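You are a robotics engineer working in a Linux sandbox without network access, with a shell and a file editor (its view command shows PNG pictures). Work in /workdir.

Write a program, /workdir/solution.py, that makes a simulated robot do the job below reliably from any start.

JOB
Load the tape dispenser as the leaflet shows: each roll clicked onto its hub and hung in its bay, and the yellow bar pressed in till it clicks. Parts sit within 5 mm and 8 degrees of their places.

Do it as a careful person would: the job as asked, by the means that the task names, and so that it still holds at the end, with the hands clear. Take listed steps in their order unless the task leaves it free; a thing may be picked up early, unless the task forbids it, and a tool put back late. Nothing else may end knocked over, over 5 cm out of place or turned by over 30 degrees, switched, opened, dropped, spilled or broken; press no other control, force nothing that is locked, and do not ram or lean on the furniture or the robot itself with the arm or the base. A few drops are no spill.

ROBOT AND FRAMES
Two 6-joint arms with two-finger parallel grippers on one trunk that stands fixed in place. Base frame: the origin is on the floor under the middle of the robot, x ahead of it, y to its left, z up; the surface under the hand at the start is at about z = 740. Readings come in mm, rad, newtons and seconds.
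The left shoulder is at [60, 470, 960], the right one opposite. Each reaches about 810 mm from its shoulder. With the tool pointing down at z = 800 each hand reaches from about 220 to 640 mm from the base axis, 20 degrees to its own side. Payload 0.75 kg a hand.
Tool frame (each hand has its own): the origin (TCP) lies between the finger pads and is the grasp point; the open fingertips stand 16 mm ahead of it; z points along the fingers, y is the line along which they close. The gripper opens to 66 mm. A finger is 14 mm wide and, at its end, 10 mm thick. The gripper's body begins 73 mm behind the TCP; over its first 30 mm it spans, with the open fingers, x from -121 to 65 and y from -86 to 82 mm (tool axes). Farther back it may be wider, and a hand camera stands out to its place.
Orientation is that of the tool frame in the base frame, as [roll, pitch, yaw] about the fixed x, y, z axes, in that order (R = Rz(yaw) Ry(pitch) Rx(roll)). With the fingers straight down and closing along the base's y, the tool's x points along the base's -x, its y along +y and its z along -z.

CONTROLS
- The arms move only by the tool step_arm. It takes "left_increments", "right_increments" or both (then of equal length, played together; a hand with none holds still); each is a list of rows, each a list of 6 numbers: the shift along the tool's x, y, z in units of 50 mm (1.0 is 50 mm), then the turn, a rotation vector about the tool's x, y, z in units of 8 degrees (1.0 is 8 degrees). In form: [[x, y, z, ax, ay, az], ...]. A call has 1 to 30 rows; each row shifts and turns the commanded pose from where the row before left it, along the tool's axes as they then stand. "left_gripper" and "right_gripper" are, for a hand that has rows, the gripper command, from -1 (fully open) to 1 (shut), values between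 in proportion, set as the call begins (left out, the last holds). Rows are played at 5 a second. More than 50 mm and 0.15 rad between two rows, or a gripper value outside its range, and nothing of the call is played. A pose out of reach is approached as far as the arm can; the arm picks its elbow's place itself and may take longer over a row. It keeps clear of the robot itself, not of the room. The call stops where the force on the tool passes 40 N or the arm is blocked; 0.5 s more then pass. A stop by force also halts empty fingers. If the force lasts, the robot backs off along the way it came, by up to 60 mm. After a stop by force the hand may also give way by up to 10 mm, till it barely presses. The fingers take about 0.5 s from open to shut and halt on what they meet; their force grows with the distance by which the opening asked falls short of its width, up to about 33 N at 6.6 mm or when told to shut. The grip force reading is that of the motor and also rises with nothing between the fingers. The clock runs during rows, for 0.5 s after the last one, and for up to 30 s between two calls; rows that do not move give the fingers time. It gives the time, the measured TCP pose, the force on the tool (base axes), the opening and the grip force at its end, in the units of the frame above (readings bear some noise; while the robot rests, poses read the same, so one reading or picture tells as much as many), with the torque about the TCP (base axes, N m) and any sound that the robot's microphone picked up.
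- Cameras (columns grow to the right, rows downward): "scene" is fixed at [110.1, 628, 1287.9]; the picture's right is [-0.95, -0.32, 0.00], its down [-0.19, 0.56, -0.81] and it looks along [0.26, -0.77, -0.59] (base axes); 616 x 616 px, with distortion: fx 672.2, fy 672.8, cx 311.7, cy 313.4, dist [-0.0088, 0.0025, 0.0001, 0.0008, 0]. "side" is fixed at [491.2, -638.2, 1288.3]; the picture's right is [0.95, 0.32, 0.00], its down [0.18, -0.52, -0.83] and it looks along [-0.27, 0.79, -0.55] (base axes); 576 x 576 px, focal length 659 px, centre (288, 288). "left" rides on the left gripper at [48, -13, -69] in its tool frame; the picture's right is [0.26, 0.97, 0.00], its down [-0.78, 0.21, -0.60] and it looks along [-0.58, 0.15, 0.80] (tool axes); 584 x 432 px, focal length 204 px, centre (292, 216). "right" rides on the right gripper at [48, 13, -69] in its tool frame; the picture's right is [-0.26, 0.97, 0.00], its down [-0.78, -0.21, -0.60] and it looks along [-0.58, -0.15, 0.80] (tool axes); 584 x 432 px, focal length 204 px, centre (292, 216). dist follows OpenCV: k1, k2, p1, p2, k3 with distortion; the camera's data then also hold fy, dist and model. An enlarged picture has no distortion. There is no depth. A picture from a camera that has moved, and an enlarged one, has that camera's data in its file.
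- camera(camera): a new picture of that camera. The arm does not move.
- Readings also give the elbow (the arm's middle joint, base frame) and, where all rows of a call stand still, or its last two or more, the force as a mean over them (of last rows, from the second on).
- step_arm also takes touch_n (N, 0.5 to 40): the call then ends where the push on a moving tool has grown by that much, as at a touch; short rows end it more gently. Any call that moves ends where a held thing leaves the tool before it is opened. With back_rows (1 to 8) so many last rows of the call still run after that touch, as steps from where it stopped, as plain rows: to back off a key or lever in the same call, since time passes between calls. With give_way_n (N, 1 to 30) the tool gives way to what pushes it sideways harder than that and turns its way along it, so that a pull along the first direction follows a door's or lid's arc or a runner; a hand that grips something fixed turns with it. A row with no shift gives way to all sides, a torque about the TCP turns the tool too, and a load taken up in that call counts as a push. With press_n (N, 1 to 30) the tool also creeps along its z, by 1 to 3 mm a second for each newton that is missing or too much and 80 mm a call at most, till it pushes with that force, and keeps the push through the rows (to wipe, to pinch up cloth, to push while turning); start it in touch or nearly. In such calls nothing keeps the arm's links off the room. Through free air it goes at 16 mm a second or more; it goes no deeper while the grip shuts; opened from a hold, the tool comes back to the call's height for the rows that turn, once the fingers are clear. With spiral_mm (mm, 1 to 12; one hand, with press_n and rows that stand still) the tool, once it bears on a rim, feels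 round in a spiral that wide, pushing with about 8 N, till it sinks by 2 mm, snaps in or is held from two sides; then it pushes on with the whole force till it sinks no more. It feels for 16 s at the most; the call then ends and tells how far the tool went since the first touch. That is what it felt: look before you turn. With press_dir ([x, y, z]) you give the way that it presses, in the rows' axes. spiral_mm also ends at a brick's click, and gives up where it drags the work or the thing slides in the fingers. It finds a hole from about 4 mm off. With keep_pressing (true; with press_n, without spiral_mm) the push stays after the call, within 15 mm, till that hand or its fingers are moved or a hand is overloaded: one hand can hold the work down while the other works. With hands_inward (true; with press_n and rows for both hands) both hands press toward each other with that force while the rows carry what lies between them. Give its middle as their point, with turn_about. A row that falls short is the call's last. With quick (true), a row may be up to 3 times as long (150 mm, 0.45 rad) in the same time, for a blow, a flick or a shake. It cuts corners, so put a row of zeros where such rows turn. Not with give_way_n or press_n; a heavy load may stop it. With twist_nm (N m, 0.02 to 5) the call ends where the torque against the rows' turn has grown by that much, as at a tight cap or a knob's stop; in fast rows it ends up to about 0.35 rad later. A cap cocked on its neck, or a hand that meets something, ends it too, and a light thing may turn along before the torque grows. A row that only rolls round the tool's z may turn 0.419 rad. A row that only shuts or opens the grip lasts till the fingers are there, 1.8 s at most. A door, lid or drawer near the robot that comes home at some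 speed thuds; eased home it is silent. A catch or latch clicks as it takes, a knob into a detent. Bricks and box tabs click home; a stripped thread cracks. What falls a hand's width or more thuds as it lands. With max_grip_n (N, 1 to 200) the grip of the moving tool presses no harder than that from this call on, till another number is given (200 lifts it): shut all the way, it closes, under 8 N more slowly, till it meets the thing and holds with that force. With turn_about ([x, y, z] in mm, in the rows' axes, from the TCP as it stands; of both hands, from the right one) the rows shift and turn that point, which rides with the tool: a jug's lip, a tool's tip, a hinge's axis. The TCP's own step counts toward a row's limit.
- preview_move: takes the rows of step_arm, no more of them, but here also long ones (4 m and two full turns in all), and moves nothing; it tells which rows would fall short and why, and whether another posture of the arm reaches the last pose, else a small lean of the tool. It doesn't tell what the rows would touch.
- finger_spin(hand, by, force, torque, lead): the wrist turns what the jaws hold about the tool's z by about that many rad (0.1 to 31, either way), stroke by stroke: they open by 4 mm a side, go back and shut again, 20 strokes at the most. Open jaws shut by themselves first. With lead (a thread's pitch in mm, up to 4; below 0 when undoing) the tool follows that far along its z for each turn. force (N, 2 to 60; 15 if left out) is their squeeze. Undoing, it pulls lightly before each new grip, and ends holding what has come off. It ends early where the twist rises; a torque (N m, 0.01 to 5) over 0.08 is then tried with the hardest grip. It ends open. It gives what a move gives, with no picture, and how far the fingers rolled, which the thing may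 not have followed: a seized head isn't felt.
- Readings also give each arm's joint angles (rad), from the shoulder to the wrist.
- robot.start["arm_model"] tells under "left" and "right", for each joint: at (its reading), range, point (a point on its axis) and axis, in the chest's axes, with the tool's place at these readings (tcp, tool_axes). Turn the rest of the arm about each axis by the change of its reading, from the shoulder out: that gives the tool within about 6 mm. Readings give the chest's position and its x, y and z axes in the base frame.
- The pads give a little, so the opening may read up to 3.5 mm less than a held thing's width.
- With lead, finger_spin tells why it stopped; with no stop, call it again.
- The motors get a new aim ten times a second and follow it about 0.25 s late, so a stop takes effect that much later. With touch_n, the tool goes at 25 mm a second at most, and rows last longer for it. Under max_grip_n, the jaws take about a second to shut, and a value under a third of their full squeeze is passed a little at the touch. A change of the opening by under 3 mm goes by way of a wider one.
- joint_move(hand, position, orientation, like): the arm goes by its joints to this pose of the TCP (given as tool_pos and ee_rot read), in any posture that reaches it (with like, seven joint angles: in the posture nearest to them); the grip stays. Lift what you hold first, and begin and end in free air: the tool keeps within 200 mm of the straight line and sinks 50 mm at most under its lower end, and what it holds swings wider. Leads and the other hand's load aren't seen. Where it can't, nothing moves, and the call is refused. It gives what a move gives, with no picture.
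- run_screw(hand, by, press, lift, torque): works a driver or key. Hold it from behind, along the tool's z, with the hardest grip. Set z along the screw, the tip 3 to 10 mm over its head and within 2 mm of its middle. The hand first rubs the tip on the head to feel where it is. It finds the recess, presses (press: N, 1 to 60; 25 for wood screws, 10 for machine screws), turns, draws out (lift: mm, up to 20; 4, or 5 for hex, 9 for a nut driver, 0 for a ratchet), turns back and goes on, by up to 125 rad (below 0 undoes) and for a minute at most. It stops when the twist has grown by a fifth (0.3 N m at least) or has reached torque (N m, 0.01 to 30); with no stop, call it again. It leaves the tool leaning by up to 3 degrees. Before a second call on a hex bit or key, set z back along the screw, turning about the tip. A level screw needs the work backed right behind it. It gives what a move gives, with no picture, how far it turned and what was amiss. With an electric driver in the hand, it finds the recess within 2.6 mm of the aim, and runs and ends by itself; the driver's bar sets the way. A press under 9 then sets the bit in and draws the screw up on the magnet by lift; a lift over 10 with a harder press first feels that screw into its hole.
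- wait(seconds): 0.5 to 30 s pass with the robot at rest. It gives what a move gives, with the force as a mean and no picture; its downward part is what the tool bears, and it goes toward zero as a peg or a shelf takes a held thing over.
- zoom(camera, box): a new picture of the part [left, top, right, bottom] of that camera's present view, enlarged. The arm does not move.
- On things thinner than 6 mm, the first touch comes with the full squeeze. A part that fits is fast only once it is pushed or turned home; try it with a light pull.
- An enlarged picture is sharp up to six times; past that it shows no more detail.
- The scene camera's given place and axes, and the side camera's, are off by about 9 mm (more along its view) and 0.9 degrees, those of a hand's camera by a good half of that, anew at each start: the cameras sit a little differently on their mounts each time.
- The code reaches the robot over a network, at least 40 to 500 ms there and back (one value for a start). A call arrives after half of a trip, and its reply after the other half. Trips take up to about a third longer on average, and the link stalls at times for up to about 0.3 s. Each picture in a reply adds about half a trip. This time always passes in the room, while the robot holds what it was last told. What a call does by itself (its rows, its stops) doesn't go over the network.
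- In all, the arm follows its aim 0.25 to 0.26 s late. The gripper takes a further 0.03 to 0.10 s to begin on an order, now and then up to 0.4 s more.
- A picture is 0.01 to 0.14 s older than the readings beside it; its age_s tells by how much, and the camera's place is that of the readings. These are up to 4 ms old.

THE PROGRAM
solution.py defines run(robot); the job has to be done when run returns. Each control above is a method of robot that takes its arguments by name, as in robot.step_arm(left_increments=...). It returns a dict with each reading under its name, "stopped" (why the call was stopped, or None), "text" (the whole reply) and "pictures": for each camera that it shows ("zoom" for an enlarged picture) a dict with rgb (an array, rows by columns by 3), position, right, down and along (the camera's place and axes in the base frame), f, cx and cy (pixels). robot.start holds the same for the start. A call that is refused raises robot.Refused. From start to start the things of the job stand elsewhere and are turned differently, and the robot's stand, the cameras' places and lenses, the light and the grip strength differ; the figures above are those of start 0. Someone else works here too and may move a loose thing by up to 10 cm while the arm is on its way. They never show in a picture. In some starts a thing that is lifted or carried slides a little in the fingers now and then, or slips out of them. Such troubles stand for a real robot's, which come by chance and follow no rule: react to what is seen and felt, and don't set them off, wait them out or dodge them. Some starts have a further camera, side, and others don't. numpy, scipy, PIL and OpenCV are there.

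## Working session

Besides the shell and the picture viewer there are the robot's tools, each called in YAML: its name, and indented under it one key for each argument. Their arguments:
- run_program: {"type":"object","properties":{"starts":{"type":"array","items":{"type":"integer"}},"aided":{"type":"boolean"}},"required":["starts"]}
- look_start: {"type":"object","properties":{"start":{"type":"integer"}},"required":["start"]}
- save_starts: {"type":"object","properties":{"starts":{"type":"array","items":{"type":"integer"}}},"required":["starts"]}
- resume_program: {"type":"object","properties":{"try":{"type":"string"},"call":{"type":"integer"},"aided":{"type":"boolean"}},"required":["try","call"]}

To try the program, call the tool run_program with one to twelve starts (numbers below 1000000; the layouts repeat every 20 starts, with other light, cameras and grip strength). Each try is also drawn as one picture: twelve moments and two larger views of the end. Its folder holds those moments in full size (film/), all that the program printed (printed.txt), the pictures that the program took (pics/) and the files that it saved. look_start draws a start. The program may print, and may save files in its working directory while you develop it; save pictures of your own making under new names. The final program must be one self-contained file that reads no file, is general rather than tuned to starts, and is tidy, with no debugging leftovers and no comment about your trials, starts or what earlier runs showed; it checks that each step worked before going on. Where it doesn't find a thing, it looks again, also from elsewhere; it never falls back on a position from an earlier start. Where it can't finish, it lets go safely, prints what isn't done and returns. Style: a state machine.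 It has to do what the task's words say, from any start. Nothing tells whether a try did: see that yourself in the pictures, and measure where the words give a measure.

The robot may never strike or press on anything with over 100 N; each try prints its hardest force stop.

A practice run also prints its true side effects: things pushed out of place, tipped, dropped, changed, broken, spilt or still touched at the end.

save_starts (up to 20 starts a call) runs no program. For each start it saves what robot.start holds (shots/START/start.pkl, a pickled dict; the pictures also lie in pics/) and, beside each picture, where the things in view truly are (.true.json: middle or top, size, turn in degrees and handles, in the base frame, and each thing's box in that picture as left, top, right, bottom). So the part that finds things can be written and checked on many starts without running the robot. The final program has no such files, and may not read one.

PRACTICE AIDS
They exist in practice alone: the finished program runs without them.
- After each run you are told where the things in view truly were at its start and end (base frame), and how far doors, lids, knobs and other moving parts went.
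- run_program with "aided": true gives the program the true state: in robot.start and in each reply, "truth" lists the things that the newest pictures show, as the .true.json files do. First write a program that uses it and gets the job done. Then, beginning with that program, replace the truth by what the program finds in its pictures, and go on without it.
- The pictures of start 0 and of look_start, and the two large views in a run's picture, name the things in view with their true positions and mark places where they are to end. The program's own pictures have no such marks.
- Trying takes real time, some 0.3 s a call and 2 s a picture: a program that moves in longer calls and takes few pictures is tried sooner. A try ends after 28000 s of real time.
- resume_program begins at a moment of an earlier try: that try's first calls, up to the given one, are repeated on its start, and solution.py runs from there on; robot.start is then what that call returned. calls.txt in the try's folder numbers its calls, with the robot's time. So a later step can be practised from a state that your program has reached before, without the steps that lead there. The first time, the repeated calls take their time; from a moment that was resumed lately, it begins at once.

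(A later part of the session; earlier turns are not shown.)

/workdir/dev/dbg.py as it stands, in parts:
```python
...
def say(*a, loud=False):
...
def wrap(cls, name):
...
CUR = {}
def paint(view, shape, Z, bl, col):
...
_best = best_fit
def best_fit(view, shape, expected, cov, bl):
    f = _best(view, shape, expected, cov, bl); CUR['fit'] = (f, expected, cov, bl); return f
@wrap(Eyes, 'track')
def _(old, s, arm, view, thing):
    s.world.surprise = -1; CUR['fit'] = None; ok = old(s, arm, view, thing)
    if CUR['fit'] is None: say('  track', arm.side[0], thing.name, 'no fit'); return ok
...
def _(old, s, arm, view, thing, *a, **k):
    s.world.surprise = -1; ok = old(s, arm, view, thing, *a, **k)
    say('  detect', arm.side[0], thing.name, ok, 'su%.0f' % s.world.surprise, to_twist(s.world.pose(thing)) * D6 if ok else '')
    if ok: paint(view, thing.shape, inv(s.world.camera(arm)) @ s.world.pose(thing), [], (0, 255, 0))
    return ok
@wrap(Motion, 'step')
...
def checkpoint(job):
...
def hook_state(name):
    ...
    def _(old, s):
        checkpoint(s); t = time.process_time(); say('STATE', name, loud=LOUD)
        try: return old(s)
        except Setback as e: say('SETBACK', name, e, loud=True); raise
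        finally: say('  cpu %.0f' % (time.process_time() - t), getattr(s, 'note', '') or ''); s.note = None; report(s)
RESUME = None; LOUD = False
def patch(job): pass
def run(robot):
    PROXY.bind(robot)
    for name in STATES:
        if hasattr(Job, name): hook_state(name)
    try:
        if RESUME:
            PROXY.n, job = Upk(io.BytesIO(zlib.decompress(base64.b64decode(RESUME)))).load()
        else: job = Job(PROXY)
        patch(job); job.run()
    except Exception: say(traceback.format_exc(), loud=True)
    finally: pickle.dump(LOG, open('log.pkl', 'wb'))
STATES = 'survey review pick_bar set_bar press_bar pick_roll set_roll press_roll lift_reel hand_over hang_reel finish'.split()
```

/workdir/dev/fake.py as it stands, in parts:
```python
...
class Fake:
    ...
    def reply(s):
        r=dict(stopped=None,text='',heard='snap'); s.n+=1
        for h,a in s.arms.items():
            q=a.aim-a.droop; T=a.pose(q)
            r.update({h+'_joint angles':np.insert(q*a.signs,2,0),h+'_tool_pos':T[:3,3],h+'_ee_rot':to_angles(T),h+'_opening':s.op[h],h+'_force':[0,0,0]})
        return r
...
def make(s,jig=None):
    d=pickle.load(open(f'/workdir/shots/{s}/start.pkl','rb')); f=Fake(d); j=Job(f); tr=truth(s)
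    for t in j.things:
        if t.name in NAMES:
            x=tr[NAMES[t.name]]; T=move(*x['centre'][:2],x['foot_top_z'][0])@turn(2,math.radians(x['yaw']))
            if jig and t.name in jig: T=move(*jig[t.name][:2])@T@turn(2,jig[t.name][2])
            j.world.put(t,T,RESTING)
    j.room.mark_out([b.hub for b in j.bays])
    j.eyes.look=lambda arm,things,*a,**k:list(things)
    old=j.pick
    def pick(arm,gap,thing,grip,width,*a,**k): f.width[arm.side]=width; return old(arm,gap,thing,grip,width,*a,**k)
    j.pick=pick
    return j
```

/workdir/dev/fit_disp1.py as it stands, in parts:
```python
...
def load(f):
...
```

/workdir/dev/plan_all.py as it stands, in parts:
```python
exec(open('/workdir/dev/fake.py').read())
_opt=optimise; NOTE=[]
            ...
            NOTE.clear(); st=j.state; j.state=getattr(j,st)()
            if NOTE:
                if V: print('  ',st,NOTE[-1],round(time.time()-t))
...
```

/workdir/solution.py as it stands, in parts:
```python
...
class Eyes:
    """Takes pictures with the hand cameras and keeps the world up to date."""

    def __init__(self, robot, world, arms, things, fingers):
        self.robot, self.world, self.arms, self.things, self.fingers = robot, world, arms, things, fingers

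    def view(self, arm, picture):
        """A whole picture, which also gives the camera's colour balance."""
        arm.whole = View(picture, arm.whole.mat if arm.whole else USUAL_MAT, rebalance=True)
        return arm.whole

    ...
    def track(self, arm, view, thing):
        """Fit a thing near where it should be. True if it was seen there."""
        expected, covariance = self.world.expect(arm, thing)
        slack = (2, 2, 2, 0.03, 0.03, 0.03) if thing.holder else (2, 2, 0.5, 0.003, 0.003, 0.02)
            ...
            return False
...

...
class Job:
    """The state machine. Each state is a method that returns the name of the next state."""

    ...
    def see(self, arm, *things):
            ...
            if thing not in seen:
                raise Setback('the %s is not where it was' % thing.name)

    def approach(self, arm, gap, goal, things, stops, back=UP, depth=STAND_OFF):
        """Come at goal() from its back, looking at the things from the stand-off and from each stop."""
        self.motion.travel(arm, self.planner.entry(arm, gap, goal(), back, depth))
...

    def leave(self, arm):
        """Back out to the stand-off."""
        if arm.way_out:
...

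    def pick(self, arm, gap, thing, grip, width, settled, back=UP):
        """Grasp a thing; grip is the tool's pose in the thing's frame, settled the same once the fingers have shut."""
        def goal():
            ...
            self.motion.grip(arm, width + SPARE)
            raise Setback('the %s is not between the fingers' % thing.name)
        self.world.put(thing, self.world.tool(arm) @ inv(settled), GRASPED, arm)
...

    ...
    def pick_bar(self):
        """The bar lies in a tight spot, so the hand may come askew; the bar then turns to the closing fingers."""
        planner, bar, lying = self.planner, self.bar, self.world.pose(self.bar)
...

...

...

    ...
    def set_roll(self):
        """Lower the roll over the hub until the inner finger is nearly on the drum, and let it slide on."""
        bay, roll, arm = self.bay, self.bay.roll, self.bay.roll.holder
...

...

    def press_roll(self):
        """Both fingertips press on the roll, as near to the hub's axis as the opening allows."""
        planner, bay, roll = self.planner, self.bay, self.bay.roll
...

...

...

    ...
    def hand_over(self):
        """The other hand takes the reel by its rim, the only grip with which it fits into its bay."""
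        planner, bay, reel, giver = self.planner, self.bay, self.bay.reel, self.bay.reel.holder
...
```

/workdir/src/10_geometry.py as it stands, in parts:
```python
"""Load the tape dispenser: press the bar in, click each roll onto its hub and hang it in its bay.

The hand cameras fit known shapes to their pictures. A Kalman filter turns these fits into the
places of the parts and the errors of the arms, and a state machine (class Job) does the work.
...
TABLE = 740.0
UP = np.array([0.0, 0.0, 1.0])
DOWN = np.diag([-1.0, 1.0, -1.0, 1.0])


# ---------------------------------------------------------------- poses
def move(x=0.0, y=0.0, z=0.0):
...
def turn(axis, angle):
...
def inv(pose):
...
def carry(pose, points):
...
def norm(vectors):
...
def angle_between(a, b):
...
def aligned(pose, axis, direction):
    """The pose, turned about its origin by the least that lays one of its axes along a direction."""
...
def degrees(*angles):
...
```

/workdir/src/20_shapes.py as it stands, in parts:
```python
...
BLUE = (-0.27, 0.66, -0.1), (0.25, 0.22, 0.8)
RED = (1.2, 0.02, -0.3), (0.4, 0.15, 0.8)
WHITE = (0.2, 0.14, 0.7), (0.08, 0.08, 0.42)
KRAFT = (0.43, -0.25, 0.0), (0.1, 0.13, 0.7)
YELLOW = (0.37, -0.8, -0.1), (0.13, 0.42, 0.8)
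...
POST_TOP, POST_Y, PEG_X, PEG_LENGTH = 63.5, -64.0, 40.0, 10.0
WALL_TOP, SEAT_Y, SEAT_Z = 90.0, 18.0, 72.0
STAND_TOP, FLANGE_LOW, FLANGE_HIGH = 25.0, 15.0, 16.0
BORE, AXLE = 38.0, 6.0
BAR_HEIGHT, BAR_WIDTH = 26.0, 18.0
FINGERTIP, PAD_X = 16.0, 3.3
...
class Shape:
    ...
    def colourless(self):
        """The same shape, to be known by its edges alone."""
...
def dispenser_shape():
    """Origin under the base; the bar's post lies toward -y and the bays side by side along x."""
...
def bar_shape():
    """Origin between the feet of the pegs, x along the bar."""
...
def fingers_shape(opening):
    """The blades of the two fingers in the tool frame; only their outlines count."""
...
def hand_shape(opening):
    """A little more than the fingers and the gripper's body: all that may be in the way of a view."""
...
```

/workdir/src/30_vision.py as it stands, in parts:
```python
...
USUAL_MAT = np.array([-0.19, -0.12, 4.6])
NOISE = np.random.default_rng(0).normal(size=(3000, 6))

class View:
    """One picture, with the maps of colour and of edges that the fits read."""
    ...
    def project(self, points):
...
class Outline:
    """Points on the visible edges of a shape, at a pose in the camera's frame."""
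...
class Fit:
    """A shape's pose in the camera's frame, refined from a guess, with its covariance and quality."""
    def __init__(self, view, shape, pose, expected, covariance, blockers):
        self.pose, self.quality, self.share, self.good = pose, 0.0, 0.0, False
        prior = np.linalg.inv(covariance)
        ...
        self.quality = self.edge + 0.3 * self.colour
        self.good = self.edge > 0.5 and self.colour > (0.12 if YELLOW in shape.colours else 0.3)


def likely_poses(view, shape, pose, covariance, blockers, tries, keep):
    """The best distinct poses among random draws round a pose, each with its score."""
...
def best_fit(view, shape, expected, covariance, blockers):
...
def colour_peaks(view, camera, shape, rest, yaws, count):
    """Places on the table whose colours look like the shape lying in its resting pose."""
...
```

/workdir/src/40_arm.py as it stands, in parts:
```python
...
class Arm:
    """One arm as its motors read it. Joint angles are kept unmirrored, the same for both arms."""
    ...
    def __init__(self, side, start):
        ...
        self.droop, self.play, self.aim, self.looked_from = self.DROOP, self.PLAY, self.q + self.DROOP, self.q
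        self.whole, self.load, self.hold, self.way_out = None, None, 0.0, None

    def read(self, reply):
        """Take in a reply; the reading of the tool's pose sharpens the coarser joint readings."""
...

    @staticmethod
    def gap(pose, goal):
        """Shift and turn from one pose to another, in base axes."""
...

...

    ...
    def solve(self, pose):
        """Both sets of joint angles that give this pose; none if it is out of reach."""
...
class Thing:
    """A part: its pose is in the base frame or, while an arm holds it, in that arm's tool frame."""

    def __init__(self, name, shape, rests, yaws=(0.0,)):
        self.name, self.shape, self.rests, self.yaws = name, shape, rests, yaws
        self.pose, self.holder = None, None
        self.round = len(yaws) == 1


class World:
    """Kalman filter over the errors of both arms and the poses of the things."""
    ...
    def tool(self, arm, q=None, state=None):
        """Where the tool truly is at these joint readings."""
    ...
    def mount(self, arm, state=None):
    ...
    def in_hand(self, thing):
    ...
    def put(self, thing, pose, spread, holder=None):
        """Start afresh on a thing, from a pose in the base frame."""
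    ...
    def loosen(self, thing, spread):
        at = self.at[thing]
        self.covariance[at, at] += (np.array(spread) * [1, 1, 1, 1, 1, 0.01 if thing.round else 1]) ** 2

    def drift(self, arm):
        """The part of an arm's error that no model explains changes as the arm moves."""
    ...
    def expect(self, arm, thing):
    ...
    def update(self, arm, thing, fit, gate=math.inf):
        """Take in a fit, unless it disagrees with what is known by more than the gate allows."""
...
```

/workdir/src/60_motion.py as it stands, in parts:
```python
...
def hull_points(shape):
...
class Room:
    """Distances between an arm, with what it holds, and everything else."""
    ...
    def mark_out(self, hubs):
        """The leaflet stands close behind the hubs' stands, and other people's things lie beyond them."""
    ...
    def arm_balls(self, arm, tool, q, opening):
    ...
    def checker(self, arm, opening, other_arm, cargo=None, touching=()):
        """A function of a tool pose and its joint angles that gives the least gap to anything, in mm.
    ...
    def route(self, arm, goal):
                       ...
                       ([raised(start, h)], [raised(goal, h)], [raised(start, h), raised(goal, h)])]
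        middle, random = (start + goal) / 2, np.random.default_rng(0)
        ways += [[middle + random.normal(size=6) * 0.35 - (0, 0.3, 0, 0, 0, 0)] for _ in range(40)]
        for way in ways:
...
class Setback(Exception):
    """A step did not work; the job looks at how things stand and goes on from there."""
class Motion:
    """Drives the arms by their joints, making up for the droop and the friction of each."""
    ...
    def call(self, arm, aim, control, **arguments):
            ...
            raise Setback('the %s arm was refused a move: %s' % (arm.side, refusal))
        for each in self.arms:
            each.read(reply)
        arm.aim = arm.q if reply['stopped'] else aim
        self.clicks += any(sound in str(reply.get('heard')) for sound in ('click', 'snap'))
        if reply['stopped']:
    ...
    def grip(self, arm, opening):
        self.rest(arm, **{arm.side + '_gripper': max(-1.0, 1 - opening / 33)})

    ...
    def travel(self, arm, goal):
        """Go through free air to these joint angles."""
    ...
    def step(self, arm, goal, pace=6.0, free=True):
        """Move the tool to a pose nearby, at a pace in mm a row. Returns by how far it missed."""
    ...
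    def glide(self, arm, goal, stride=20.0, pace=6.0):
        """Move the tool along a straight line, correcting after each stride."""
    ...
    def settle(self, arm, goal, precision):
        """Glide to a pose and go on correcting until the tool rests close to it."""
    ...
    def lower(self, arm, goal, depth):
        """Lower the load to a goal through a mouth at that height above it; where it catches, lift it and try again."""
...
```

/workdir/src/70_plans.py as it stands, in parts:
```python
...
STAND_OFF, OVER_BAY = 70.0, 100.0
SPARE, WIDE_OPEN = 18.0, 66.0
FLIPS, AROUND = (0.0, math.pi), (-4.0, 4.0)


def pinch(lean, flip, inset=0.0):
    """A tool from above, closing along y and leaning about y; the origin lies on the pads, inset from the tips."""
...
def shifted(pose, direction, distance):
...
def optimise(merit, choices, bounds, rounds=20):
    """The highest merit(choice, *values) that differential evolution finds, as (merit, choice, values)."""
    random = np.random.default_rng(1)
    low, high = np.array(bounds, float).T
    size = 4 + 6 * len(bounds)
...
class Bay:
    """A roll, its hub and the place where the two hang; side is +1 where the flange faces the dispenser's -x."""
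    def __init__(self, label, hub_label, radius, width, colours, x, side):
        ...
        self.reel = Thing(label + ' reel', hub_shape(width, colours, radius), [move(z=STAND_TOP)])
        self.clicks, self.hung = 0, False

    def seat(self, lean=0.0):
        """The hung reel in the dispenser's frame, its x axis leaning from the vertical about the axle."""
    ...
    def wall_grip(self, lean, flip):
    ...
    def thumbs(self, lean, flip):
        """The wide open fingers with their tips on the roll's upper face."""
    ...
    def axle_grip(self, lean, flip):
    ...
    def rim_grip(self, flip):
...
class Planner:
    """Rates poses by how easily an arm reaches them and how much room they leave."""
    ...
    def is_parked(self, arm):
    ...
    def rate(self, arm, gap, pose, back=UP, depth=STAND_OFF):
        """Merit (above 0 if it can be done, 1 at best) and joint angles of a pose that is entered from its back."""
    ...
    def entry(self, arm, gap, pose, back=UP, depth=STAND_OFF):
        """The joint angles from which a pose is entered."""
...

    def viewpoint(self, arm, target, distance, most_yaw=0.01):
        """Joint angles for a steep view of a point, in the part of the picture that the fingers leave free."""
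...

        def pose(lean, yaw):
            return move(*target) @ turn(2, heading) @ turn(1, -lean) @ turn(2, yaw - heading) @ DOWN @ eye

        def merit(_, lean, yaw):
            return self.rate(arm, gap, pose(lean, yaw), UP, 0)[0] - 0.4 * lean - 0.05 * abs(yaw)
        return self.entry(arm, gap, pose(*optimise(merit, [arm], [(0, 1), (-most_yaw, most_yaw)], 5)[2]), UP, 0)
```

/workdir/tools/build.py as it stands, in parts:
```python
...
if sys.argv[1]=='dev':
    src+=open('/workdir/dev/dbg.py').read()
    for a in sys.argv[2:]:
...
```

View /tmp/a.png

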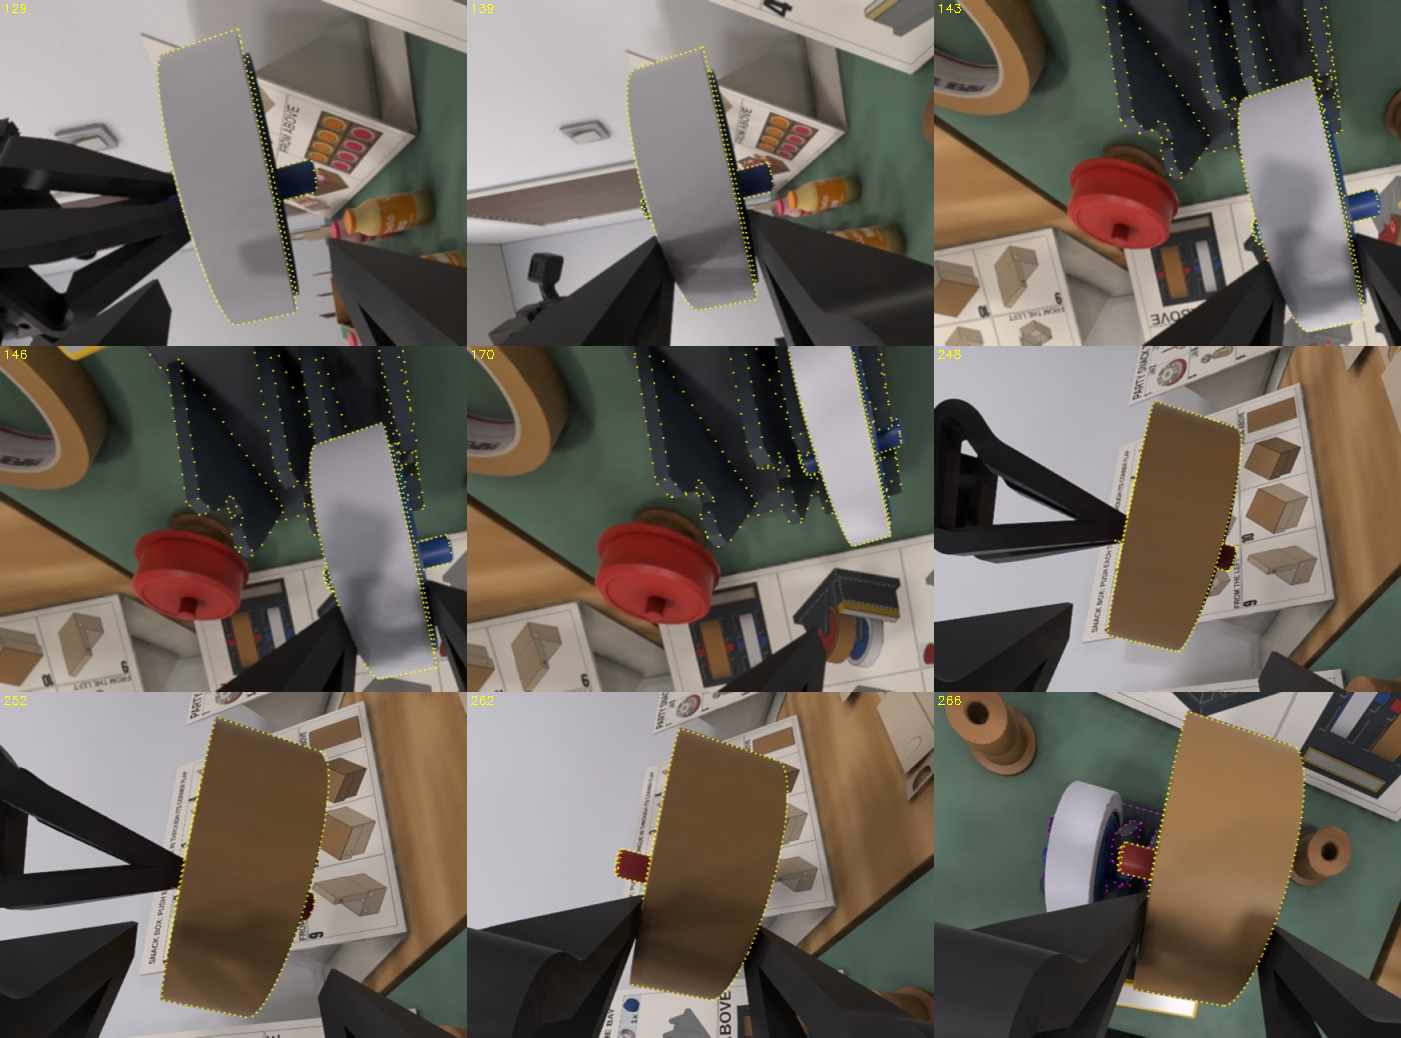

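```bash
cd /workdir && cp -r src /tmp/src_016 && cat > src/50_eyes.py <<'E'
# ---------------------------------------------------------------- looking

RESTING = (1.0, 1.0, 0.2, 0.002, 0.002, 0.02)
SHIFTED = (40.0, 40.0, 0.2, 0.002, 0.002, 0.4)
GRASPED = (2.5, 2.5, 2.5, 0.05, 0.05, 0.05)
ASKEW = (7.0, 7.0, 7.0, 0.15, 0.15, 0.15)
ENOUGH_SHOWING = 0.2


class Eyes:
    """Takes pictures with the hand cameras and keeps the world up to date."""

    def __init__(self, robot, world, arms, things, fingers):
        self.robot, self.world, self.arms, self.things, self.fingers = robot, world, arms, things, fingers

    def view(self, arm, picture):
        """A whole picture, which also gives the camera's colour balance."""
        arm.whole = View(picture, arm.whole.mat if arm.whole else USUAL_MAT, rebalance=True)
        return arm.whole

    def snap(self, arm):
        for each in self.arms:
            self.world.drift(each)
        return self.view(arm, self.robot.camera(camera=arm.side)['pictures'][arm.side])

    def close_up(self, arm, targets):
        """An enlarged picture of shapes, each given with its pose in the camera's frame and its leeway in mm."""
        size, pixels = arm.whole.size, []
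        for shape, pose, leeway in targets:
            corners = np.clip(arm.whole.project(carry(pose, shape.corners)), 0, size)
            margin = 8 + leeway * arm.whole.f / norm(pose[:3, 3])
            pixels += [corners.min(0) - margin, corners.max(0) + margin]
        low, high = np.clip(np.min(pixels, 0), 0, size), np.clip(np.max(pixels, 0), 0, size)
        half = size / 2 * np.clip(((high - low) / size).max(), 0.25, 1.0)
        middle = np.clip((low + high) / 2, half, size - half)
        reply = self.robot.zoom(camera=arm.side, box=[int(v) for v in (*(middle - half), *(middle + half))])
        return View(reply['pictures']['zoom'], arm.whole.mat)

    def blockers(self, arm, ignored, tool=None):
        """What may block the arm's camera, with the tool where it is or at another pose."""
        world = self.world
        here = inv(world.camera(arm))
        there = here if tool is None else inv(tool @ world.mount(arm))
        hands = [(hand_shape(each.opening), (here if each is arm else there) @ world.tool(each)) for each in self.arms]
        return hands + [(thing.shape, (here if thing.holder is arm else there) @ world.pose(thing))
                        for thing in self.things if thing not in ignored and thing.pose is not None]

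    def showing(self, arm, thing, tool=None):
        """The share of a thing's outline that is in sight."""
        camera = self.world.camera(arm) if tool is None else tool @ self.world.mount(arm)
        return Outline(arm.whole, thing.shape, inv(camera) @ self.world.pose(thing), self.blockers(arm, [thing], tool), 200).share

    def calibrate(self, arm, view):
        """The fingers in the picture show how the camera sits on the hand. True if they did."""
        self.fingers.shape = fingers_shape(arm.opening)
        self.world.put(self.fingers, self.world.tool(arm), (0.2, 0.1, 0.2, 0.001, 0.001, 0.001), arm)
        expected, covariance = self.world.expect(arm, self.fingers)
        fit = best_fit(view, self.fingers.shape, expected, covariance, [])
        return fit.good and self.world.update(arm, self.fingers, fit, 40)

    def absorb(self, arm, thing, fit):
        """Take in a fit; if it disagrees with what was known, then the thing has shifted."""
        for spread in (np.zeros(6), GRASPED if thing.holder else 3 * np.array(RESTING), ASKEW):
            self.world.loosen(thing, spread)
            if self.world.update(arm, thing, fit, 35):
                return True
        return False

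    def track(self, arm, view, thing):
        """Fit a thing near where it should be. True if it was seen there."""
        expected, covariance = self.world.expect(arm, thing)
        shape, blockers = thing.shape.colourless() if thing.holder else thing.shape, self.blockers(arm, [thing])
        for slack in ((GRASPED, ASKEW) if thing.holder else (2 * np.array(RESTING), ASKEW)):
            fit = best_fit(view, shape, expected, covariance + np.diag(thing.variances(slack)), blockers)
            if fit.sure:
                break
        return fit.good and fit.share > ENOUGH_SHOWING / 2 and self.absorb(arm, thing, fit)

    def look(self, arm, things):
        """Take an enlarged picture of things. Returns those that should be in sight but are not where they were."""
        for each in self.arms:
            self.world.drift(each)
        things = [thing for thing in things if self.showing(arm, thing) > ENOUGH_SHOWING]
        if not things:
            return []
        expectations = [self.world.expect(arm, thing) for thing in things]
        view = self.close_up(arm, [(thing.shape, pose, 3 * math.sqrt(covariance[:3, :3].trace()))
                                   for thing, (pose, covariance) in zip(things, expectations)])
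        return [thing for thing in things if not self.track(arm, view, thing)]

    def detect(self, arm, view, thing, riders=()):
        """Search a whole picture for a thing resting anywhere, and make sure in a close-up. True if it was found."""
        camera, blockers = self.world.camera(arm), self.blockers(arm, [thing, *riders])
        covariance = np.diag(thing.variances((7, 7, 6, 0.03, 0.03, 0.07)))
        tries, keep = (1500, 2) if len(thing.spins) == 1 else (600, 1)
        guesses = []
        for rest in thing.rests:
            for peak, spin in itertools.product(colour_peaks(view, camera, thing.shape, rest, thing.yaws, 3), thing.spins):
                guess = inv(camera) @ peak @ turn(2, spin)
                guesses += [(*found, rest) for found in likely_poses(view, thing.shape, guess, covariance, blockers, tries, keep)]
        guesses.sort(key=lambda guess: -guess[0])
        fits = [(Fit(view, thing.shape, pose, pose, covariance, blockers), rest) for _, pose, rest in guesses[:5]]
        fits = sorted(((fit, rest) for fit, rest in fits if fit.good and fit.share > 0.6), key=lambda pair: -pair[0].quality)
        for rough, rest in fits[:3]:
            fit = best_fit(self.close_up(arm, [(thing.shape, rough.pose, 10)]), thing.shape, rough.pose, covariance / 4, blockers)
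            if fit.sure:
                lying = aligned(camera @ fit.pose @ inv(rest), 2, UP)
                lying[2, 3] = TABLE
                carried = [lying @ rest @ inv(self.world.pose(thing)) @ self.world.pose(rider) for rider in riders]
                self.world.put(thing, lying @ rest, SHIFTED)
                for rider, pose in zip(riders, carried):
                    self.world.put(rider, pose, GRASPED)
                return self.absorb(arm, thing, fit)
        return False


E
python - <<'E'
import re
def sub(p,a,b,n=1):
    s=open(p).read(); assert s.count(a)>=1,(p,a); s=s.replace(a,b) if n==0 else s.replace(a,b,n); open(p,'w').write(s)
p='src/30_vision.py'
sub(p,'self.pose, self.quality, self.share, self.good = pose, 0.0, 0.0, False','self.pose, self.quality, self.share, self.good, self.sure = pose, 0.0, 0.0, False, False')
sub(p,"(0.12 if YELLOW in shape.colours else 0.3)\n","(0.12 if YELLOW in shape.colours else 0.25)\n        self.sure = self.good and self.edge > 0.6\n")
p='src/40_arm.py'
sub(p,'''    def __init__(self, name, shape, rests, yaws=(0.0,)):
        self.name, self.shape, self.rests, self.yaws = name, shape, rests, yaws
        self.pose, self.holder = None, None
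        self.round = len(yaws) == 1
''','''    def __init__(self, name, shape, rests, yaws=(0.0,), spins=(0.0,)):
        self.name, self.shape, self.rests, self.yaws, self.spins = name, shape, rests, yaws, spins
        self.pose, self.holder = None, None
        self.round = len(yaws) == 1

    def variances(self, spread):
        return (np.array(spread) * [1, 1, 1, 1, 1, 0.01 if self.round else 1]) ** 2
''')
sub(p,"self.covariance[at, at] += (np.array(spread) * [1, 1, 1, 1, 1, 0.01 if thing.round else 1]) ** 2","self.covariance[at, at] += thing.variances(spread)")
sub(p,"self.whole, self.load, self.hold, self.way_out = None, None, 0.0, None","self.whole, self.calibrated, self.placed = None, False, False\n        self.load, self.hold, self.asked, self.way_out = None, 0.0, self.opening, None")
p='src/60_motion.py'
sub(p,"""        self.rest(arm, **{arm.side + '_gripper'""","""        arm.asked = opening
        self.rest(arm, **{arm.side + '_gripper'""")
sub(p,"""        for each in self.arms:
            if each.load is not None and each.opening < each.hold - 4:
                raise Setback('the %s slipped from the %s hand' % (each.load.name, each.side))
""","""        for each in self.arms:
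            if each.has_lost_load():
                raise Setback('the %s slipped from the %s hand' % (each.load.name, each.side))
""")
sub('src/40_arm.py','''    @staticmethod
    def gap(pose, goal):''','''    def has_lost_load(self):
        return self.load is not None and self.opening < self.hold - 6

    @staticmethod
    def gap(pose, goal):''')
p='src/70_plans.py'
sub(p,"    random = np.random.default_rng(1)\n","")
sub(p,"random.","RANDOM.",0)
sub(p,"FLIPS, AROUND = (0.0, math.pi), (-4.0, 4.0)\n","FLIPS, AROUND = (0.0, math.pi), (-4.0, 4.0)\n")
sub(p,"self.clicks, self.hung = 0, False","self.parts, self.clicks = [self.hub, self.roll], 0")
sub('src/10_geometry.py',"DOWN = np.diag([-1.0, 1.0, -1.0, 1.0])\n","DOWN = np.diag([-1.0, 1.0, -1.0, 1.0])\nRANDOM = np.random.default_rng(0)\n")
sub('src/30_vision.py',"np.random.default_rng(0).normal","RANDOM.normal")
p='src/60_motion.py'
sub(p,"""        middle, random = (start + goal) / 2, np.random.default_rng(0)
        ways += [[middle + random.normal(size=6)""","""        ways += [[(start + goal) / 2 + RANDOM.normal(size=6)""")
p='src/70_plans.py'
sub(p,"def viewpoint(self, arm, target, distance, most_yaw=0.01):","def viewpoint(self, arm, target, distance):")
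sub(p,'''        def pose(lean, yaw):
            return move(*target) @ turn(2, heading) @ turn(1, -lean) @ turn(2, yaw - heading) @ DOWN @ eye

        def merit(_, lean, yaw):
            return self.rate(arm, gap, pose(lean, yaw), UP, 0)[0] - 0.4 * lean - 0.05 * abs(yaw)
        return self.entry(arm, gap, pose(*optimise(merit, [arm], [(0, 1), (-most_yaw, most_yaw)], 5)[2]), UP, 0)

''','''        def pose(lean):
            return move(*target) @ turn(2, heading) @ turn(1, -lean) @ turn(2, -heading) @ DOWN @ eye
        best = max(np.linspace(0, 1, 21), key=lambda lean: self.rate(arm, gap, pose(lean), UP, 0)[0] - 0.4 * lean)
        return self.entry(arm, gap, pose(best), UP, 0)
''')
s=open(p).read().rstrip('\n')+'\n\n\n'; open(p,'w').write(s)
s=open('src/60_motion.py').read().rstrip('\n')+'\n\n\n'; open('src/60_motion.py','w').write(s)
E
cat > src/80_job.py <<'E'
# ---------------------------------------------------------------- the job

LOOKOUTS = ((40, -60), (40, 60), (-40, -170), (-40, 170), (110, -130), (110, 130), (-70, -20), (-70, 20))
MOST_STEPS, MOST_SETBACKS = 120, 16


class Job:
    """The state machine. Each state is a method that returns the name of the next state."""

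    def __init__(self, robot):
        self.robot = robot
        self.arms = [Arm(side, robot.start) for side in ('left', 'right')]
        self.dispenser = Thing('dispenser', dispenser_shape(), [move()], degrees(0, 45, 90, 135), degrees(*range(0, 360, 12)))
        self.bar = Thing('bar', bar_shape(), [move()], degrees(*range(0, 180, 6)))
        self.bays = [Bay('white', 'narrow', 49, 24, (WHITE, BLUE), -36.5, 1), Bay('kraft', 'wide', 51, 36, (KRAFT, RED), 30.5, -1)]
        self.things = [self.dispenser, self.bar] + [thing for bay in self.bays for thing in (bay.roll, bay.hub, bay.reel)]
        fingers = Thing('fingers', None, [], FLIPS)
        self.world = World(self.arms, self.things + [fingers])
        self.eyes = Eyes(robot, self.world, self.arms, self.things, fingers)
        self.room = Room(self.world, self.arms, self.things)
        self.motion = Motion(robot, self.world, self.room, self.arms)
        self.parked = {arm: arm.solve(move(340, 400 * arm.outward, 1080) @ DOWN)[0] for arm in self.arms}
        self.planner = Planner(self.world, self.room, self.arms, self.parked)
        self.state, self.steps, self.setbacks = 'begin', 0, 0
        self.unseen, self.looks = self.parts(), 0
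        self.bay, self.bar_clicked, self.bar_presses, self.inspected = None, False, 0, False

    def run(self):
        while self.state:
            self.steps += 1
            if self.steps > MOST_STEPS or self.setbacks > MOST_SETBACKS:
                self.state = 'give_up'
            try:
                self.state = getattr(self, self.state)()
            except Setback as setback:
                print('Setback: %s.' % setback)
                self.state, self.setbacks = 'recover', self.setbacks + 1

    # ------------------------------------------------------------ how things stand

    def parts(self):
        return [self.dispenser] + [thing for bay in self.bays for thing in bay.parts] + [self.bar]

    def offset(self, thing, base, seat):
        """Where a thing's middle lies from its seat on another thing, in the seat's axes, and its tilt there."""
        if thing.pose is None or thing.holder or base.pose is None:
            return np.full(3, math.inf), math.inf
        pose = inv(self.world.pose(base) @ seat) @ self.world.pose(thing)
        return carry(pose, thing.shape.middle) - thing.shape.middle, angle_between(pose[:3, 2], UP)

    def bar_height(self):
        """How far the bar, standing in its sockets, has yet to go down; infinite if it is elsewhere."""
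        shift, tilt = self.offset(self.bar, self.dispenser, BAR_SEATS[0])
        return shift[2] if norm(shift[:2]) < 3.5 and tilt < 0.12 and shift[2] < PEG_LENGTH - 1 else math.inf

    def bar_is_home(self):
        return self.bar_height() < (3.0 if self.bar_clicked or self.bar_presses > 2 else -3.0)

    def roll_height(self, bay):
        """How far the roll, sitting on its hub, has yet to go down; infinite if it is elsewhere."""
        shift, tilt = self.offset(bay.roll, bay.hub, move(z=FLANGE_HIGH))
        return shift[2] if norm(shift[:2]) < 7 and tilt < 0.25 and -4 < shift[2] < bay.width + 3 else math.inf

    def is_hung(self, bay):
        shift, tilt = self.offset(bay.reel, self.dispenser, bay.seat())
        return norm(shift) < 4.5 and tilt < 0.12

    def fitted(self):
        """The parts that sit on the dispenser."""
        return [self.bar] * (self.bar_height() < math.inf) + [bay.reel for bay in self.bays if self.is_hung(bay)]

    def hanging(self, arm, grips):
        """How well an arm could hang the reel with one of these grips, with which, and at what lean."""
        bay, dispenser = self.bay, self.world.pose(self.dispenser)
        gap = self.planner.checker(arm, bay.width + 13, touching=[self.dispenser, bay.reel])

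        def merit(k, lean):
            return self.planner.rate(arm, gap, dispenser @ bay.seat(lean) @ grips[k], UP, OVER_BAY)[0] - 0.25 * abs(lean)
        worth, k, (lean,) = optimise(merit, range(len(grips)), [(-0.95, 0.95)], 6)
        return worth, k, lean

    def rim_hold(self):
        """The tool's pose in the frame of the held reel, that frame turned so that the fingers come along its x."""
        grip = inv(self.world.in_hand(self.bay.reel))
        return turn(2, -math.atan2(-grip[1, 2], -grip[0, 2])) @ grip

    # ------------------------------------------------------------ small steps

    def park(self, arm):
        if not self.planner.is_parked(arm):
            self.motion.travel(arm, self.parked[arm])

    def see(self, arm, *things):
        for thing in self.eyes.look(arm, things):
            raise Setback('the %s is not where it was' % thing.name)

    def glance(self, arm, gap, thing, pose):
        """Where the hand or its load hides a thing from a pose, look at the thing from beside that pose."""
        def merit(place):
            reach = self.planner.rate(arm, gap, place, UP, 0)[0]
            return min(self.eyes.showing(arm, thing, place), 0.55, 2 * reach) - norm(place[:3, 3] - pose[:3, 3]) / 600
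        if self.eyes.showing(arm, thing, pose) < 1.5 * ENOUGH_SHOWING:
            places = [move(r * math.cos(a), r * math.sin(a), 25) @ pose for r in (45, 80) for a in degrees(*range(0, 360, 30))]
            self.motion.travel(arm, self.planner.entry(arm, gap, max(places, key=merit), UP, 0))
            self.see(arm, thing)

    def approach(self, arm, gap, goal, things, stops, back=UP, depth=STAND_OFF):
        """Come at goal() from its back, looking at the things from the stand-off and from each stop."""
        self.glance(arm, gap, things[0], shifted(goal(), back, depth))
        self.motion.travel(arm, self.planner.entry(arm, gap, goal(), back, depth))
        arm.way_out = back, self.world.tool(arm)[:3, 3] @ back
        self.see(arm, *things)
        for distance in stops:
            self.motion.glide(arm, shifted(goal(), back, distance))
            self.see(arm, *things)

    def leave(self, arm):
        """Back out to the stand-off."""
        if arm.way_out:
            (back, level), tool, arm.way_out = arm.way_out, self.world.tool(arm), None
            self.motion.glide(arm, shifted(tool, back, level - tool[:3, 3] @ back), 20.0, 8.0)

    def pick(self, arm, gap, thing, grip, width, settled, back=UP):
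        """Grasp a thing; grip is the tool's pose in the thing's frame, settled the same once the fingers have shut."""
        def goal():
            return self.world.pose(thing) @ grip
        self.motion.grip(arm, width + SPARE)
        self.approach(arm, gap, goal, [thing], (26,), back)
        self.motion.settle(arm, goal(), 1.7)
        self.motion.grip(arm, 0)
        if not width - 5 < arm.opening < width + 4:
            raise Setback('the %s is not between the fingers' % thing.name)
        self.world.put(thing, self.world.tool(arm) @ inv(settled), GRASPED, arm)
        arm.load, arm.hold = thing, arm.opening

    def release(self, arm):
        thing, arm.load = arm.load, None
        if thing.holder is arm:
            self.world.put(thing, self.world.pose(thing), GRASPED)
        self.motion.grip(arm, arm.opening + 13)

    def push(self, thing, base, opening, goal, bounds, force):
        """Press a thing down onto its base with the fingertips, at the best goal(flip, *values). True at a click."""
        planner = self.planner
        gaps = {arm: planner.checker(arm, opening, touching=[thing, base]) for arm in self.arms}

        def merit(choice, lean, *rest):
            arm, flip = choice
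            return planner.rate(arm, gaps[arm], goal(flip, lean, *rest))[0] - 0.3 * abs(lean) - 0.1 * planner.is_parked(arm)
        _, (arm, flip), how = optimise(merit, list(itertools.product(self.arms, FLIPS)), [(-0.8, 0.8), *bounds], 14)
        self.park(planner.other(arm))
        self.motion.grip(arm, opening)
        clicks = self.motion.clicks
        self.approach(arm, gaps[arm], lambda: goal(flip, *how), [thing], (20,))
        self.motion.settle(arm, shifted(goal(flip, *how), UP, 4), 2.0)
        self.motion.step(arm, shifted(goal(flip, *how), UP, -1), 3.0, free=False)
        clicked = self.motion.clicks > clicks or self.motion.press(arm, force, 15)
        self.leave(arm)
        self.world.loosen(thing, GRASPED)
        self.see(arm, base, thing)
        return clicked

    # ------------------------------------------------------------ states that look and decide

    def begin(self):
        for arm in self.arms:
            arm.calibrated = self.eyes.calibrate(arm, self.eyes.view(arm, self.robot.start['pictures'][arm.side]))
        return 'survey'

    def survey(self):
        """Look from high above, each time from another place, until every part has been seen."""
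        if self.looks == len(LOOKOUTS):
            return 'give_up'
        middle = World.MIDDLE if self.dispenser.pose is None else self.world.pose(self.dispenser)
        target, self.looks = middle[:3, 3] + (*LOOKOUTS[self.looks], 0), self.looks + 1
        arm = self.arms[self.looks % 2]
        arm = arm if arm.load is None else self.planner.other(arm)
        self.park(self.planner.other(arm))
        self.motion.travel(arm, self.planner.viewpoint(arm, target, 370))
        view = self.eyes.snap(arm)
        arm.calibrated = arm.calibrated or self.eyes.calibrate(arm, view)
        for thing in self.parts():
            riders = self.fitted() if thing is self.dispenser else []
            if thing.holder:
                continue
            seen = thing.pose is not None and self.eyes.showing(arm, thing) > 2 * ENOUGH_SHOWING and not self.eyes.look(arm, [thing])
            if seen or thing in self.unseen and self.eyes.detect(arm, view, thing, riders):
                self.unseen, arm.placed = [other for other in self.unseen if other is not thing], True
        if self.unseen or not all(each.placed for each in self.arms):
            return 'survey'
        if not self.room.stands:
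            self.room.mark_out([bay.hub for bay in self.bays])
        self.looks = 0
        return 'review'

    def review(self):
        """Choose the next step from where the parts have been seen, in the leaflet's order."""
        held = next((arm.load for arm in self.arms if arm.load), None)
        self.bay = bay = next((bay for bay in self.bays if not self.is_hung(bay)), None)
        if held is self.bar:
            return 'set_bar'
        if held:
            self.bay = bay = next(bay for bay in self.bays if held in bay.parts)
            return 'set_roll' if held is bay.roll else 'hang_reel' if self.can_hang(held.holder) else 'hand_over'
        if not self.bar_is_home():
            return 'press_bar' if self.bar_height() < math.inf else 'pick_bar'
        if bay is None:
            return 'finish'
        if bay.reel in bay.parts:
            return 'lift_reel'
        return 'press_roll' if self.roll_height(bay) < math.inf else 'pick_roll'

    def can_hang(self, arm):
        if arm.hold < 3 * AXLE:
            return False
        other = self.hanging(self.planner.other(arm), [self.bay.rim_grip(flip) for flip in FLIPS])[0]
        return self.hanging(arm, [self.rim_hold()])[0] > min(0.3, 0.4 * other, other)

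    def recover(self):
        """After a setback, keep only what is firmly held, back out, and look at everything anew."""
        for arm in self.arms:
            if arm.has_lost_load():
                if arm.load.holder is arm:
                    arm.load.pose = arm.load.holder = None
                arm.load = None
        self.unseen = [thing for thing in self.parts() if thing.holder is None]
        for arm in self.arms:
            if arm.load is None:
                self.motion.grip(arm, arm.asked or arm.opening + 13)
        for arm in self.arms:
            self.leave(arm)
        return 'survey'

    def finish(self):
        if not self.inspected:
            self.unseen, self.inspected = self.parts(), True
            return 'survey'
        for arm in self.arms:
            self.park(arm)
        print('The dispenser is loaded.')

    def give_up(self):
        """Lay down what is held, lift the hands clear and say what is left."""
        for arm in self.arms:
            for action in (self.leave, self.lay_down, self.leave, self.park):
                try:
                    action(arm)
                except Setback as setback:
                    print('Setback: %s.' % setback)
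        left = ['the bar is not pressed in'] * (not self.bar_is_home())
        left += ['the %s is not hung' % bay.roll.name for bay in self.bays if not self.is_hung(bay)]
        print('Not done: %s.' % '; '.join(left or ['the last check']))

    def lay_down(self, arm):
        """Set the load on a free patch of the table and let go."""
        if arm.load is None:
            return
        thing, gap = arm.load, self.planner.checker(arm, arm.opening + 13, touching=[arm.load])
        points = carry(self.world.in_hand(thing), hull_points(thing.shape))
        level = aligned(self.world.pose(thing), 2, UP) @ inv(self.world.in_hand(thing)) if arm.hold < 20 else DOWN

        def pose(x, y, yaw):
            turned = turn(2, yaw) @ move(*-level[:3, 3]) @ level
            return move(x, y, TABLE + 1 - carry(turned, points)[:, 2].min()) @ turned

        def merit(_, *how):
            return min(self.planner.rate(arm, gap, pose(*how))[0], self.room.leeway(thing, carry(pose(*how), points)) / 40)
        goal = pose(*optimise(merit, [arm], [(280, self.room.back - 80), (self.room.right + 60, self.room.left - 60), AROUND])[2])
        self.park(self.planner.other(arm))
        self.motion.travel(arm, self.planner.entry(arm, gap, goal))
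        arm.way_out = UP, self.world.tool(arm)[2, 3]
        self.motion.glide(arm, goal)
        self.release(arm)

    # ------------------------------------------------------------ states that handle the bar

    def pick_bar(self):
        """The bar lies in a tight spot, so the hand may come askew; the bar then turns to the closing fingers."""
        planner, bar, lying = self.planner, self.bar, self.world.pose(self.bar)
        picking = {arm: planner.checker(arm, BAR_WIDTH + SPARE, touching=[bar]) for arm in self.arms}
        setting = {arm: planner.checker(arm, BAR_WIDTH, touching=[bar, self.dispenser]) for arm in self.arms}
        seats, corners = [self.world.pose(self.dispenser) @ seat for seat in BAR_SEATS], hull_points(bar.shape)

        def grip(flip, along, lean, tilt=0.0, skew=0.0):
            return move(along, 0, 18 + 3 * abs(math.sin(lean))) @ turn(2, skew) @ turn(0, tilt) @ pinch(lean, flip, 4)

        def merit(choice, along, lean, tilt, skew):
            arm, flip = choice
            worth = planner.rate(arm, picking[arm], lying @ grip(flip, along, lean, tilt, skew))[0]
            if worth > 0:
                turned = lying @ move(along) @ turn(2, skew) @ move(-along)
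                worth = min(worth, max(self.room.leeway(bar, carry(turned, corners)) / 6 + 0.3, 0.5 - 10 * abs(skew)),
                            max(planner.rate(arm, setting[arm], seat @ grip(flip, along, lean))[0] for seat in seats))
            return worth - 0.2 * abs(lean) - 0.3 * abs(tilt) - 0.4 * abs(skew) - (along / 130) ** 2
        _, (arm, flip), how = optimise(merit, list(itertools.product(self.arms, FLIPS)),
                                       [(-44, 44), (-0.7, 0.7), (-0.4, 0.4), (-0.35, 0.35)])
        self.park(planner.other(arm))
        self.pick(arm, picking[arm], bar, grip(flip, *how), BAR_WIDTH, grip(flip, *how[:2]))
        self.bar_clicked, self.bar_presses = False, 0
        self.leave(arm)
        return 'review'

    def set_bar(self):
        bar, arm = self.bar, self.bar.holder
        self.park(self.planner.other(arm))
        self.see(arm, bar)
        gap = self.planner.checker(arm, BAR_WIDTH, touching=[self.dispenser])

        def goal(seat):
            return self.world.pose(self.dispenser) @ seat @ inv(self.world.in_hand(bar))
        best = max(BAR_SEATS, key=lambda seat: self.planner.rate(arm, gap, goal(seat))[0])
        self.approach(arm, gap, lambda: goal(best), [self.dispenser, bar], (38, 20))
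        clicks = self.motion.clicks
        self.motion.lower(arm, shifted(goal(best), UP, 1), PEG_LENGTH - 1)
        self.bar_clicked = self.motion.clicks > clicks or self.motion.press(arm, 24, 8)
        if not self.bar_clicked:
            self.see(arm, self.dispenser)
        self.release(arm)
        self.leave(arm)
        self.see(arm, self.dispenser, bar)
        return 'review'

    def press_bar(self):
        """Press on the bar's middle, and if that gives no click, over each peg."""
        along = (0, -PEG_X, PEG_X)[self.bar_presses % 3]

        def goal(flip, lean, around):
            return self.world.pose(self.bar) @ move(along, 0, BAR_HEIGHT + 2) @ turn(2, around) @ pinch(lean, flip)
        self.bar_clicked = self.push(self.bar, self.dispenser, 2.0, goal, [AROUND], 30)
        self.bar_presses += 1
        return 'review'

    # ------------------------------------------------------------ states that handle a roll

    def pick_roll(self):
        planner, bay, roll = self.planner, self.bay, self.bay.roll
        wall, lying, hub = bay.radius - BORE, self.world.pose(roll), self.world.pose(bay.hub)
        picking = {arm: planner.checker(arm, wall + SPARE, touching=[roll]) for arm in self.arms}
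        setting = {arm: planner.checker(arm, wall + 13, touching=[roll, bay.hub]) for arm in self.arms}

        def merit(choice, lean, here, there):
            arm, flip = choice
            grip = bay.wall_grip(lean, flip)
            return min(planner.rate(arm, picking[arm], lying @ turn(2, here) @ grip)[0],
                       planner.rate(arm, setting[arm], hub @ move(z=FLANGE_HIGH + 12) @ turn(2, there) @ grip)[0]) - 0.3 * abs(lean)
        _, (arm, flip), (lean, here, _) = optimise(merit, list(itertools.product(self.arms, FLIPS)), [(-0.8, 0.8), AROUND, AROUND])
        self.park(planner.other(arm))
        self.pick(arm, picking[arm], roll, turn(2, here) @ bay.wall_grip(lean, flip), wall, bay.wall_grip(lean, flip))
        self.leave(arm)
        return 'review'

    def set_roll(self):
        """Lower the roll over the hub until the inner finger is nearly on the drum, and let it slide on."""
        bay, roll, arm = self.bay, self.bay.roll, self.bay.roll.holder
        self.park(self.planner.other(arm))
        self.see(arm, roll)
        gap = self.planner.checker(arm, arm.opening + 13, touching=[bay.hub])

        def goal(around):
            grip = inv(self.world.in_hand(roll))
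            lowest = carry(grip, [(-2, 0, FINGERTIP), (8.5, 0, FINGERTIP)])[:, 2].min()
            return self.world.pose(bay.hub) @ move(z=bay.top + 3 - lowest) @ turn(2, around) @ grip
        there = optimise(lambda _, around: self.planner.rate(arm, gap, goal(around))[0], [arm], [AROUND], 6)[2][0]
        self.approach(arm, gap, lambda: goal(there), [bay.hub, roll], (38,))
        depth = bay.top - (inv(self.world.pose(bay.hub)) @ goal(there) @ self.world.in_hand(roll))[2, 3]
        bay.clicks, bay.presses = self.motion.clicks, 0
        self.motion.lower(arm, goal(there), depth)
        self.see(arm, bay.hub)
        self.release(arm)
        self.world.put(roll, self.world.pose(bay.hub) @ move(z=FLANGE_HIGH + 4), (1, 1, 5, 0.03, 0.03, 0.03))
        self.leave(arm)
        self.see(arm, bay.hub, roll)
        return 'review'

    def press_roll(self):
        """Both fingertips press on the roll, as near to the hub's axis as the opening allows."""
        bay = self.bay

        def goal(flip, lean, around):
            return aligned(self.world.pose(bay.roll), 2, UP) @ turn(2, around) @ bay.thumbs(lean, flip)
        if self.motion.clicks == bay.clicks:
            self.push(bay.roll, bay.hub, WIDE_OPEN, goal, [AROUND], 30)
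        bay.presses += 1
        if self.roll_height(bay) < 2.5 and (self.motion.clicks > bay.clicks or bay.presses > 2):
            self.world.put(bay.reel, self.world.pose(bay.hub), RESTING)
            bay.parts, bay.roll.pose, bay.hub.pose = [bay.reel], None, None
        bay.clicks = self.motion.clicks
        return 'review'

    # ------------------------------------------------------------ states that handle a reel: a roll on its hub

    def lift_reel(self):
        planner, bay, reel = self.planner, self.bay, self.bay.reel
        gaps = {arm: planner.checker(arm, 2 * AXLE + SPARE, touching=[reel]) for arm in self.arms}
        hanging = {arm: self.hanging(arm, [bay.rim_grip(flip) for flip in FLIPS])[0] for arm in self.arms}
        standing = self.world.pose(reel)

        def merit(choice, lean, around):
            arm, flip = choice
            lifting = planner.rate(arm, gaps[arm], standing @ turn(2, around) @ bay.axle_grip(lean, flip))[0] - 0.3 * abs(lean)
            return max(min(lifting, hanging[planner.other(arm)]), min(lifting, hanging[arm]) * 0.4) + 0.1 * lifting
        _, (arm, flip), (lean, around) = optimise(merit, list(itertools.product(self.arms, FLIPS[:1])), [(-0.8, 0.8), AROUND], 14)
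        self.park(planner.other(arm))
        self.pick(arm, gaps[arm], reel, turn(2, around) @ bay.axle_grip(lean, flip), 2 * AXLE, bay.axle_grip(lean, flip))
        self.leave(arm)
        return 'review'

    def hand_over(self):
        """The other hand takes the reel by its rim, the only grip with which it fits into its bay."""
        planner, bay, reel, giver = self.planner, self.bay, self.bay.reel, self.bay.reel.holder
        taker = planner.other(giver)
        self.see(giver, reel)
        worth, k, _ = self.hanging(taker, [bay.rim_grip(flip) for flip in FLIPS])
        held = inv(self.world.in_hand(reel))
        giving = planner.checker(giver, giver.opening, carry(inv(held), hull_points(reel.shape)), [reel])
        taking = planner.checker(taker, bay.width + 1 + SPARE, touching=[reel])

        def poses(flip, x, y, z, heading, rise, roll, around):
            offered = move(x, y, z) @ turn(2, heading * taker.outward) @ turn(1, -rise) @ turn(0, roll)
            return offered @ turn(2, -around) @ held, offered @ bay.rim_grip(flip), offered[2, 2]

        def merit(flip, *how):
            give, take, upright = poses(flip, *how)
            worth, q = planner.rate(giver, giving, give, -give[:3, 2], 50)
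            balls = self.room.arm_balls(giver, give, giver.q if q is None else q, giver.opening)
            other = planner.rate(taker, lambda *at: taking(*at, balls), take, -take[:3, 2])[0]
            return min(worth, other) + 0.1 * (worth + other) + (0.3 * upright if giver.hold < 3 * AXLE else 0) - how[2] / 2000
        _, flip, how = optimise(merit, [FLIPS[k]] if worth > 0 else FLIPS,
                                [(280, 500), (-250, 250), (900, 1080), (1.2, 3.0), (0, 1.0), AROUND, AROUND], 28)
        give, take, _ = poses(flip, *how)
        self.park(taker)
        self.motion.travel(giver, planner.entry(giver, giving, give, UP, 0))
        self.see(giver, reel)
        balls = self.room.arm_balls(giver, self.world.tool(giver), giver.q, giver.opening)
        self.pick(taker, lambda *at: taking(*at, balls), reel, turn(2, how[-1]) @ bay.rim_grip(flip), bay.width + 1,
                  bay.rim_grip(flip), -take[:3, 2])
        taker.way_out, giver.way_out = None, (-give[:3, 2], 50 - self.world.tool(giver)[:3, 3] @ give[:3, 2])
        self.release(giver)
        self.leave(giver)
        self.see(taker, reel)
        return 'review'

    def hang_reel(self):
        planner, bay, reel, arm = self.planner, self.bay, self.bay.reel, self.bay.reel.holder
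        self.park(planner.other(arm))
        gap = planner.checker(arm, bay.width + 13, touching=[self.dispenser])
        lean, depth = self.hanging(arm, [self.rim_hold()])[2], WALL_TOP - SEAT_Z + bay.radius - 2

        def goal():
            return self.world.pose(self.dispenser) @ move(0.5 * bay.side) @ bay.seat(lean) @ self.rim_hold()
        self.approach(arm, gap, goal, [self.dispenser, reel], (depth + 12,), UP, OVER_BAY)
        self.motion.lower(arm, goal(), depth)
        self.motion.press(arm, 6, 5)
        if self.world.tool(arm)[2, 3] < goal()[2, 3] - 4.5:
            raise Setback('the %s finds no support in its bay' % reel.name)
        self.release(arm)
        self.leave(arm)
        self.see(arm, self.dispenser, reel)
        return 'review'


E
python - <<'E'
def sub(p,a,b,n=1):
    s=open(p).read(); assert s.count(a)>=1,(p,a); s=s.replace(a,b) if n==0 else s.replace(a,b,n); open(p,'w').write(s)
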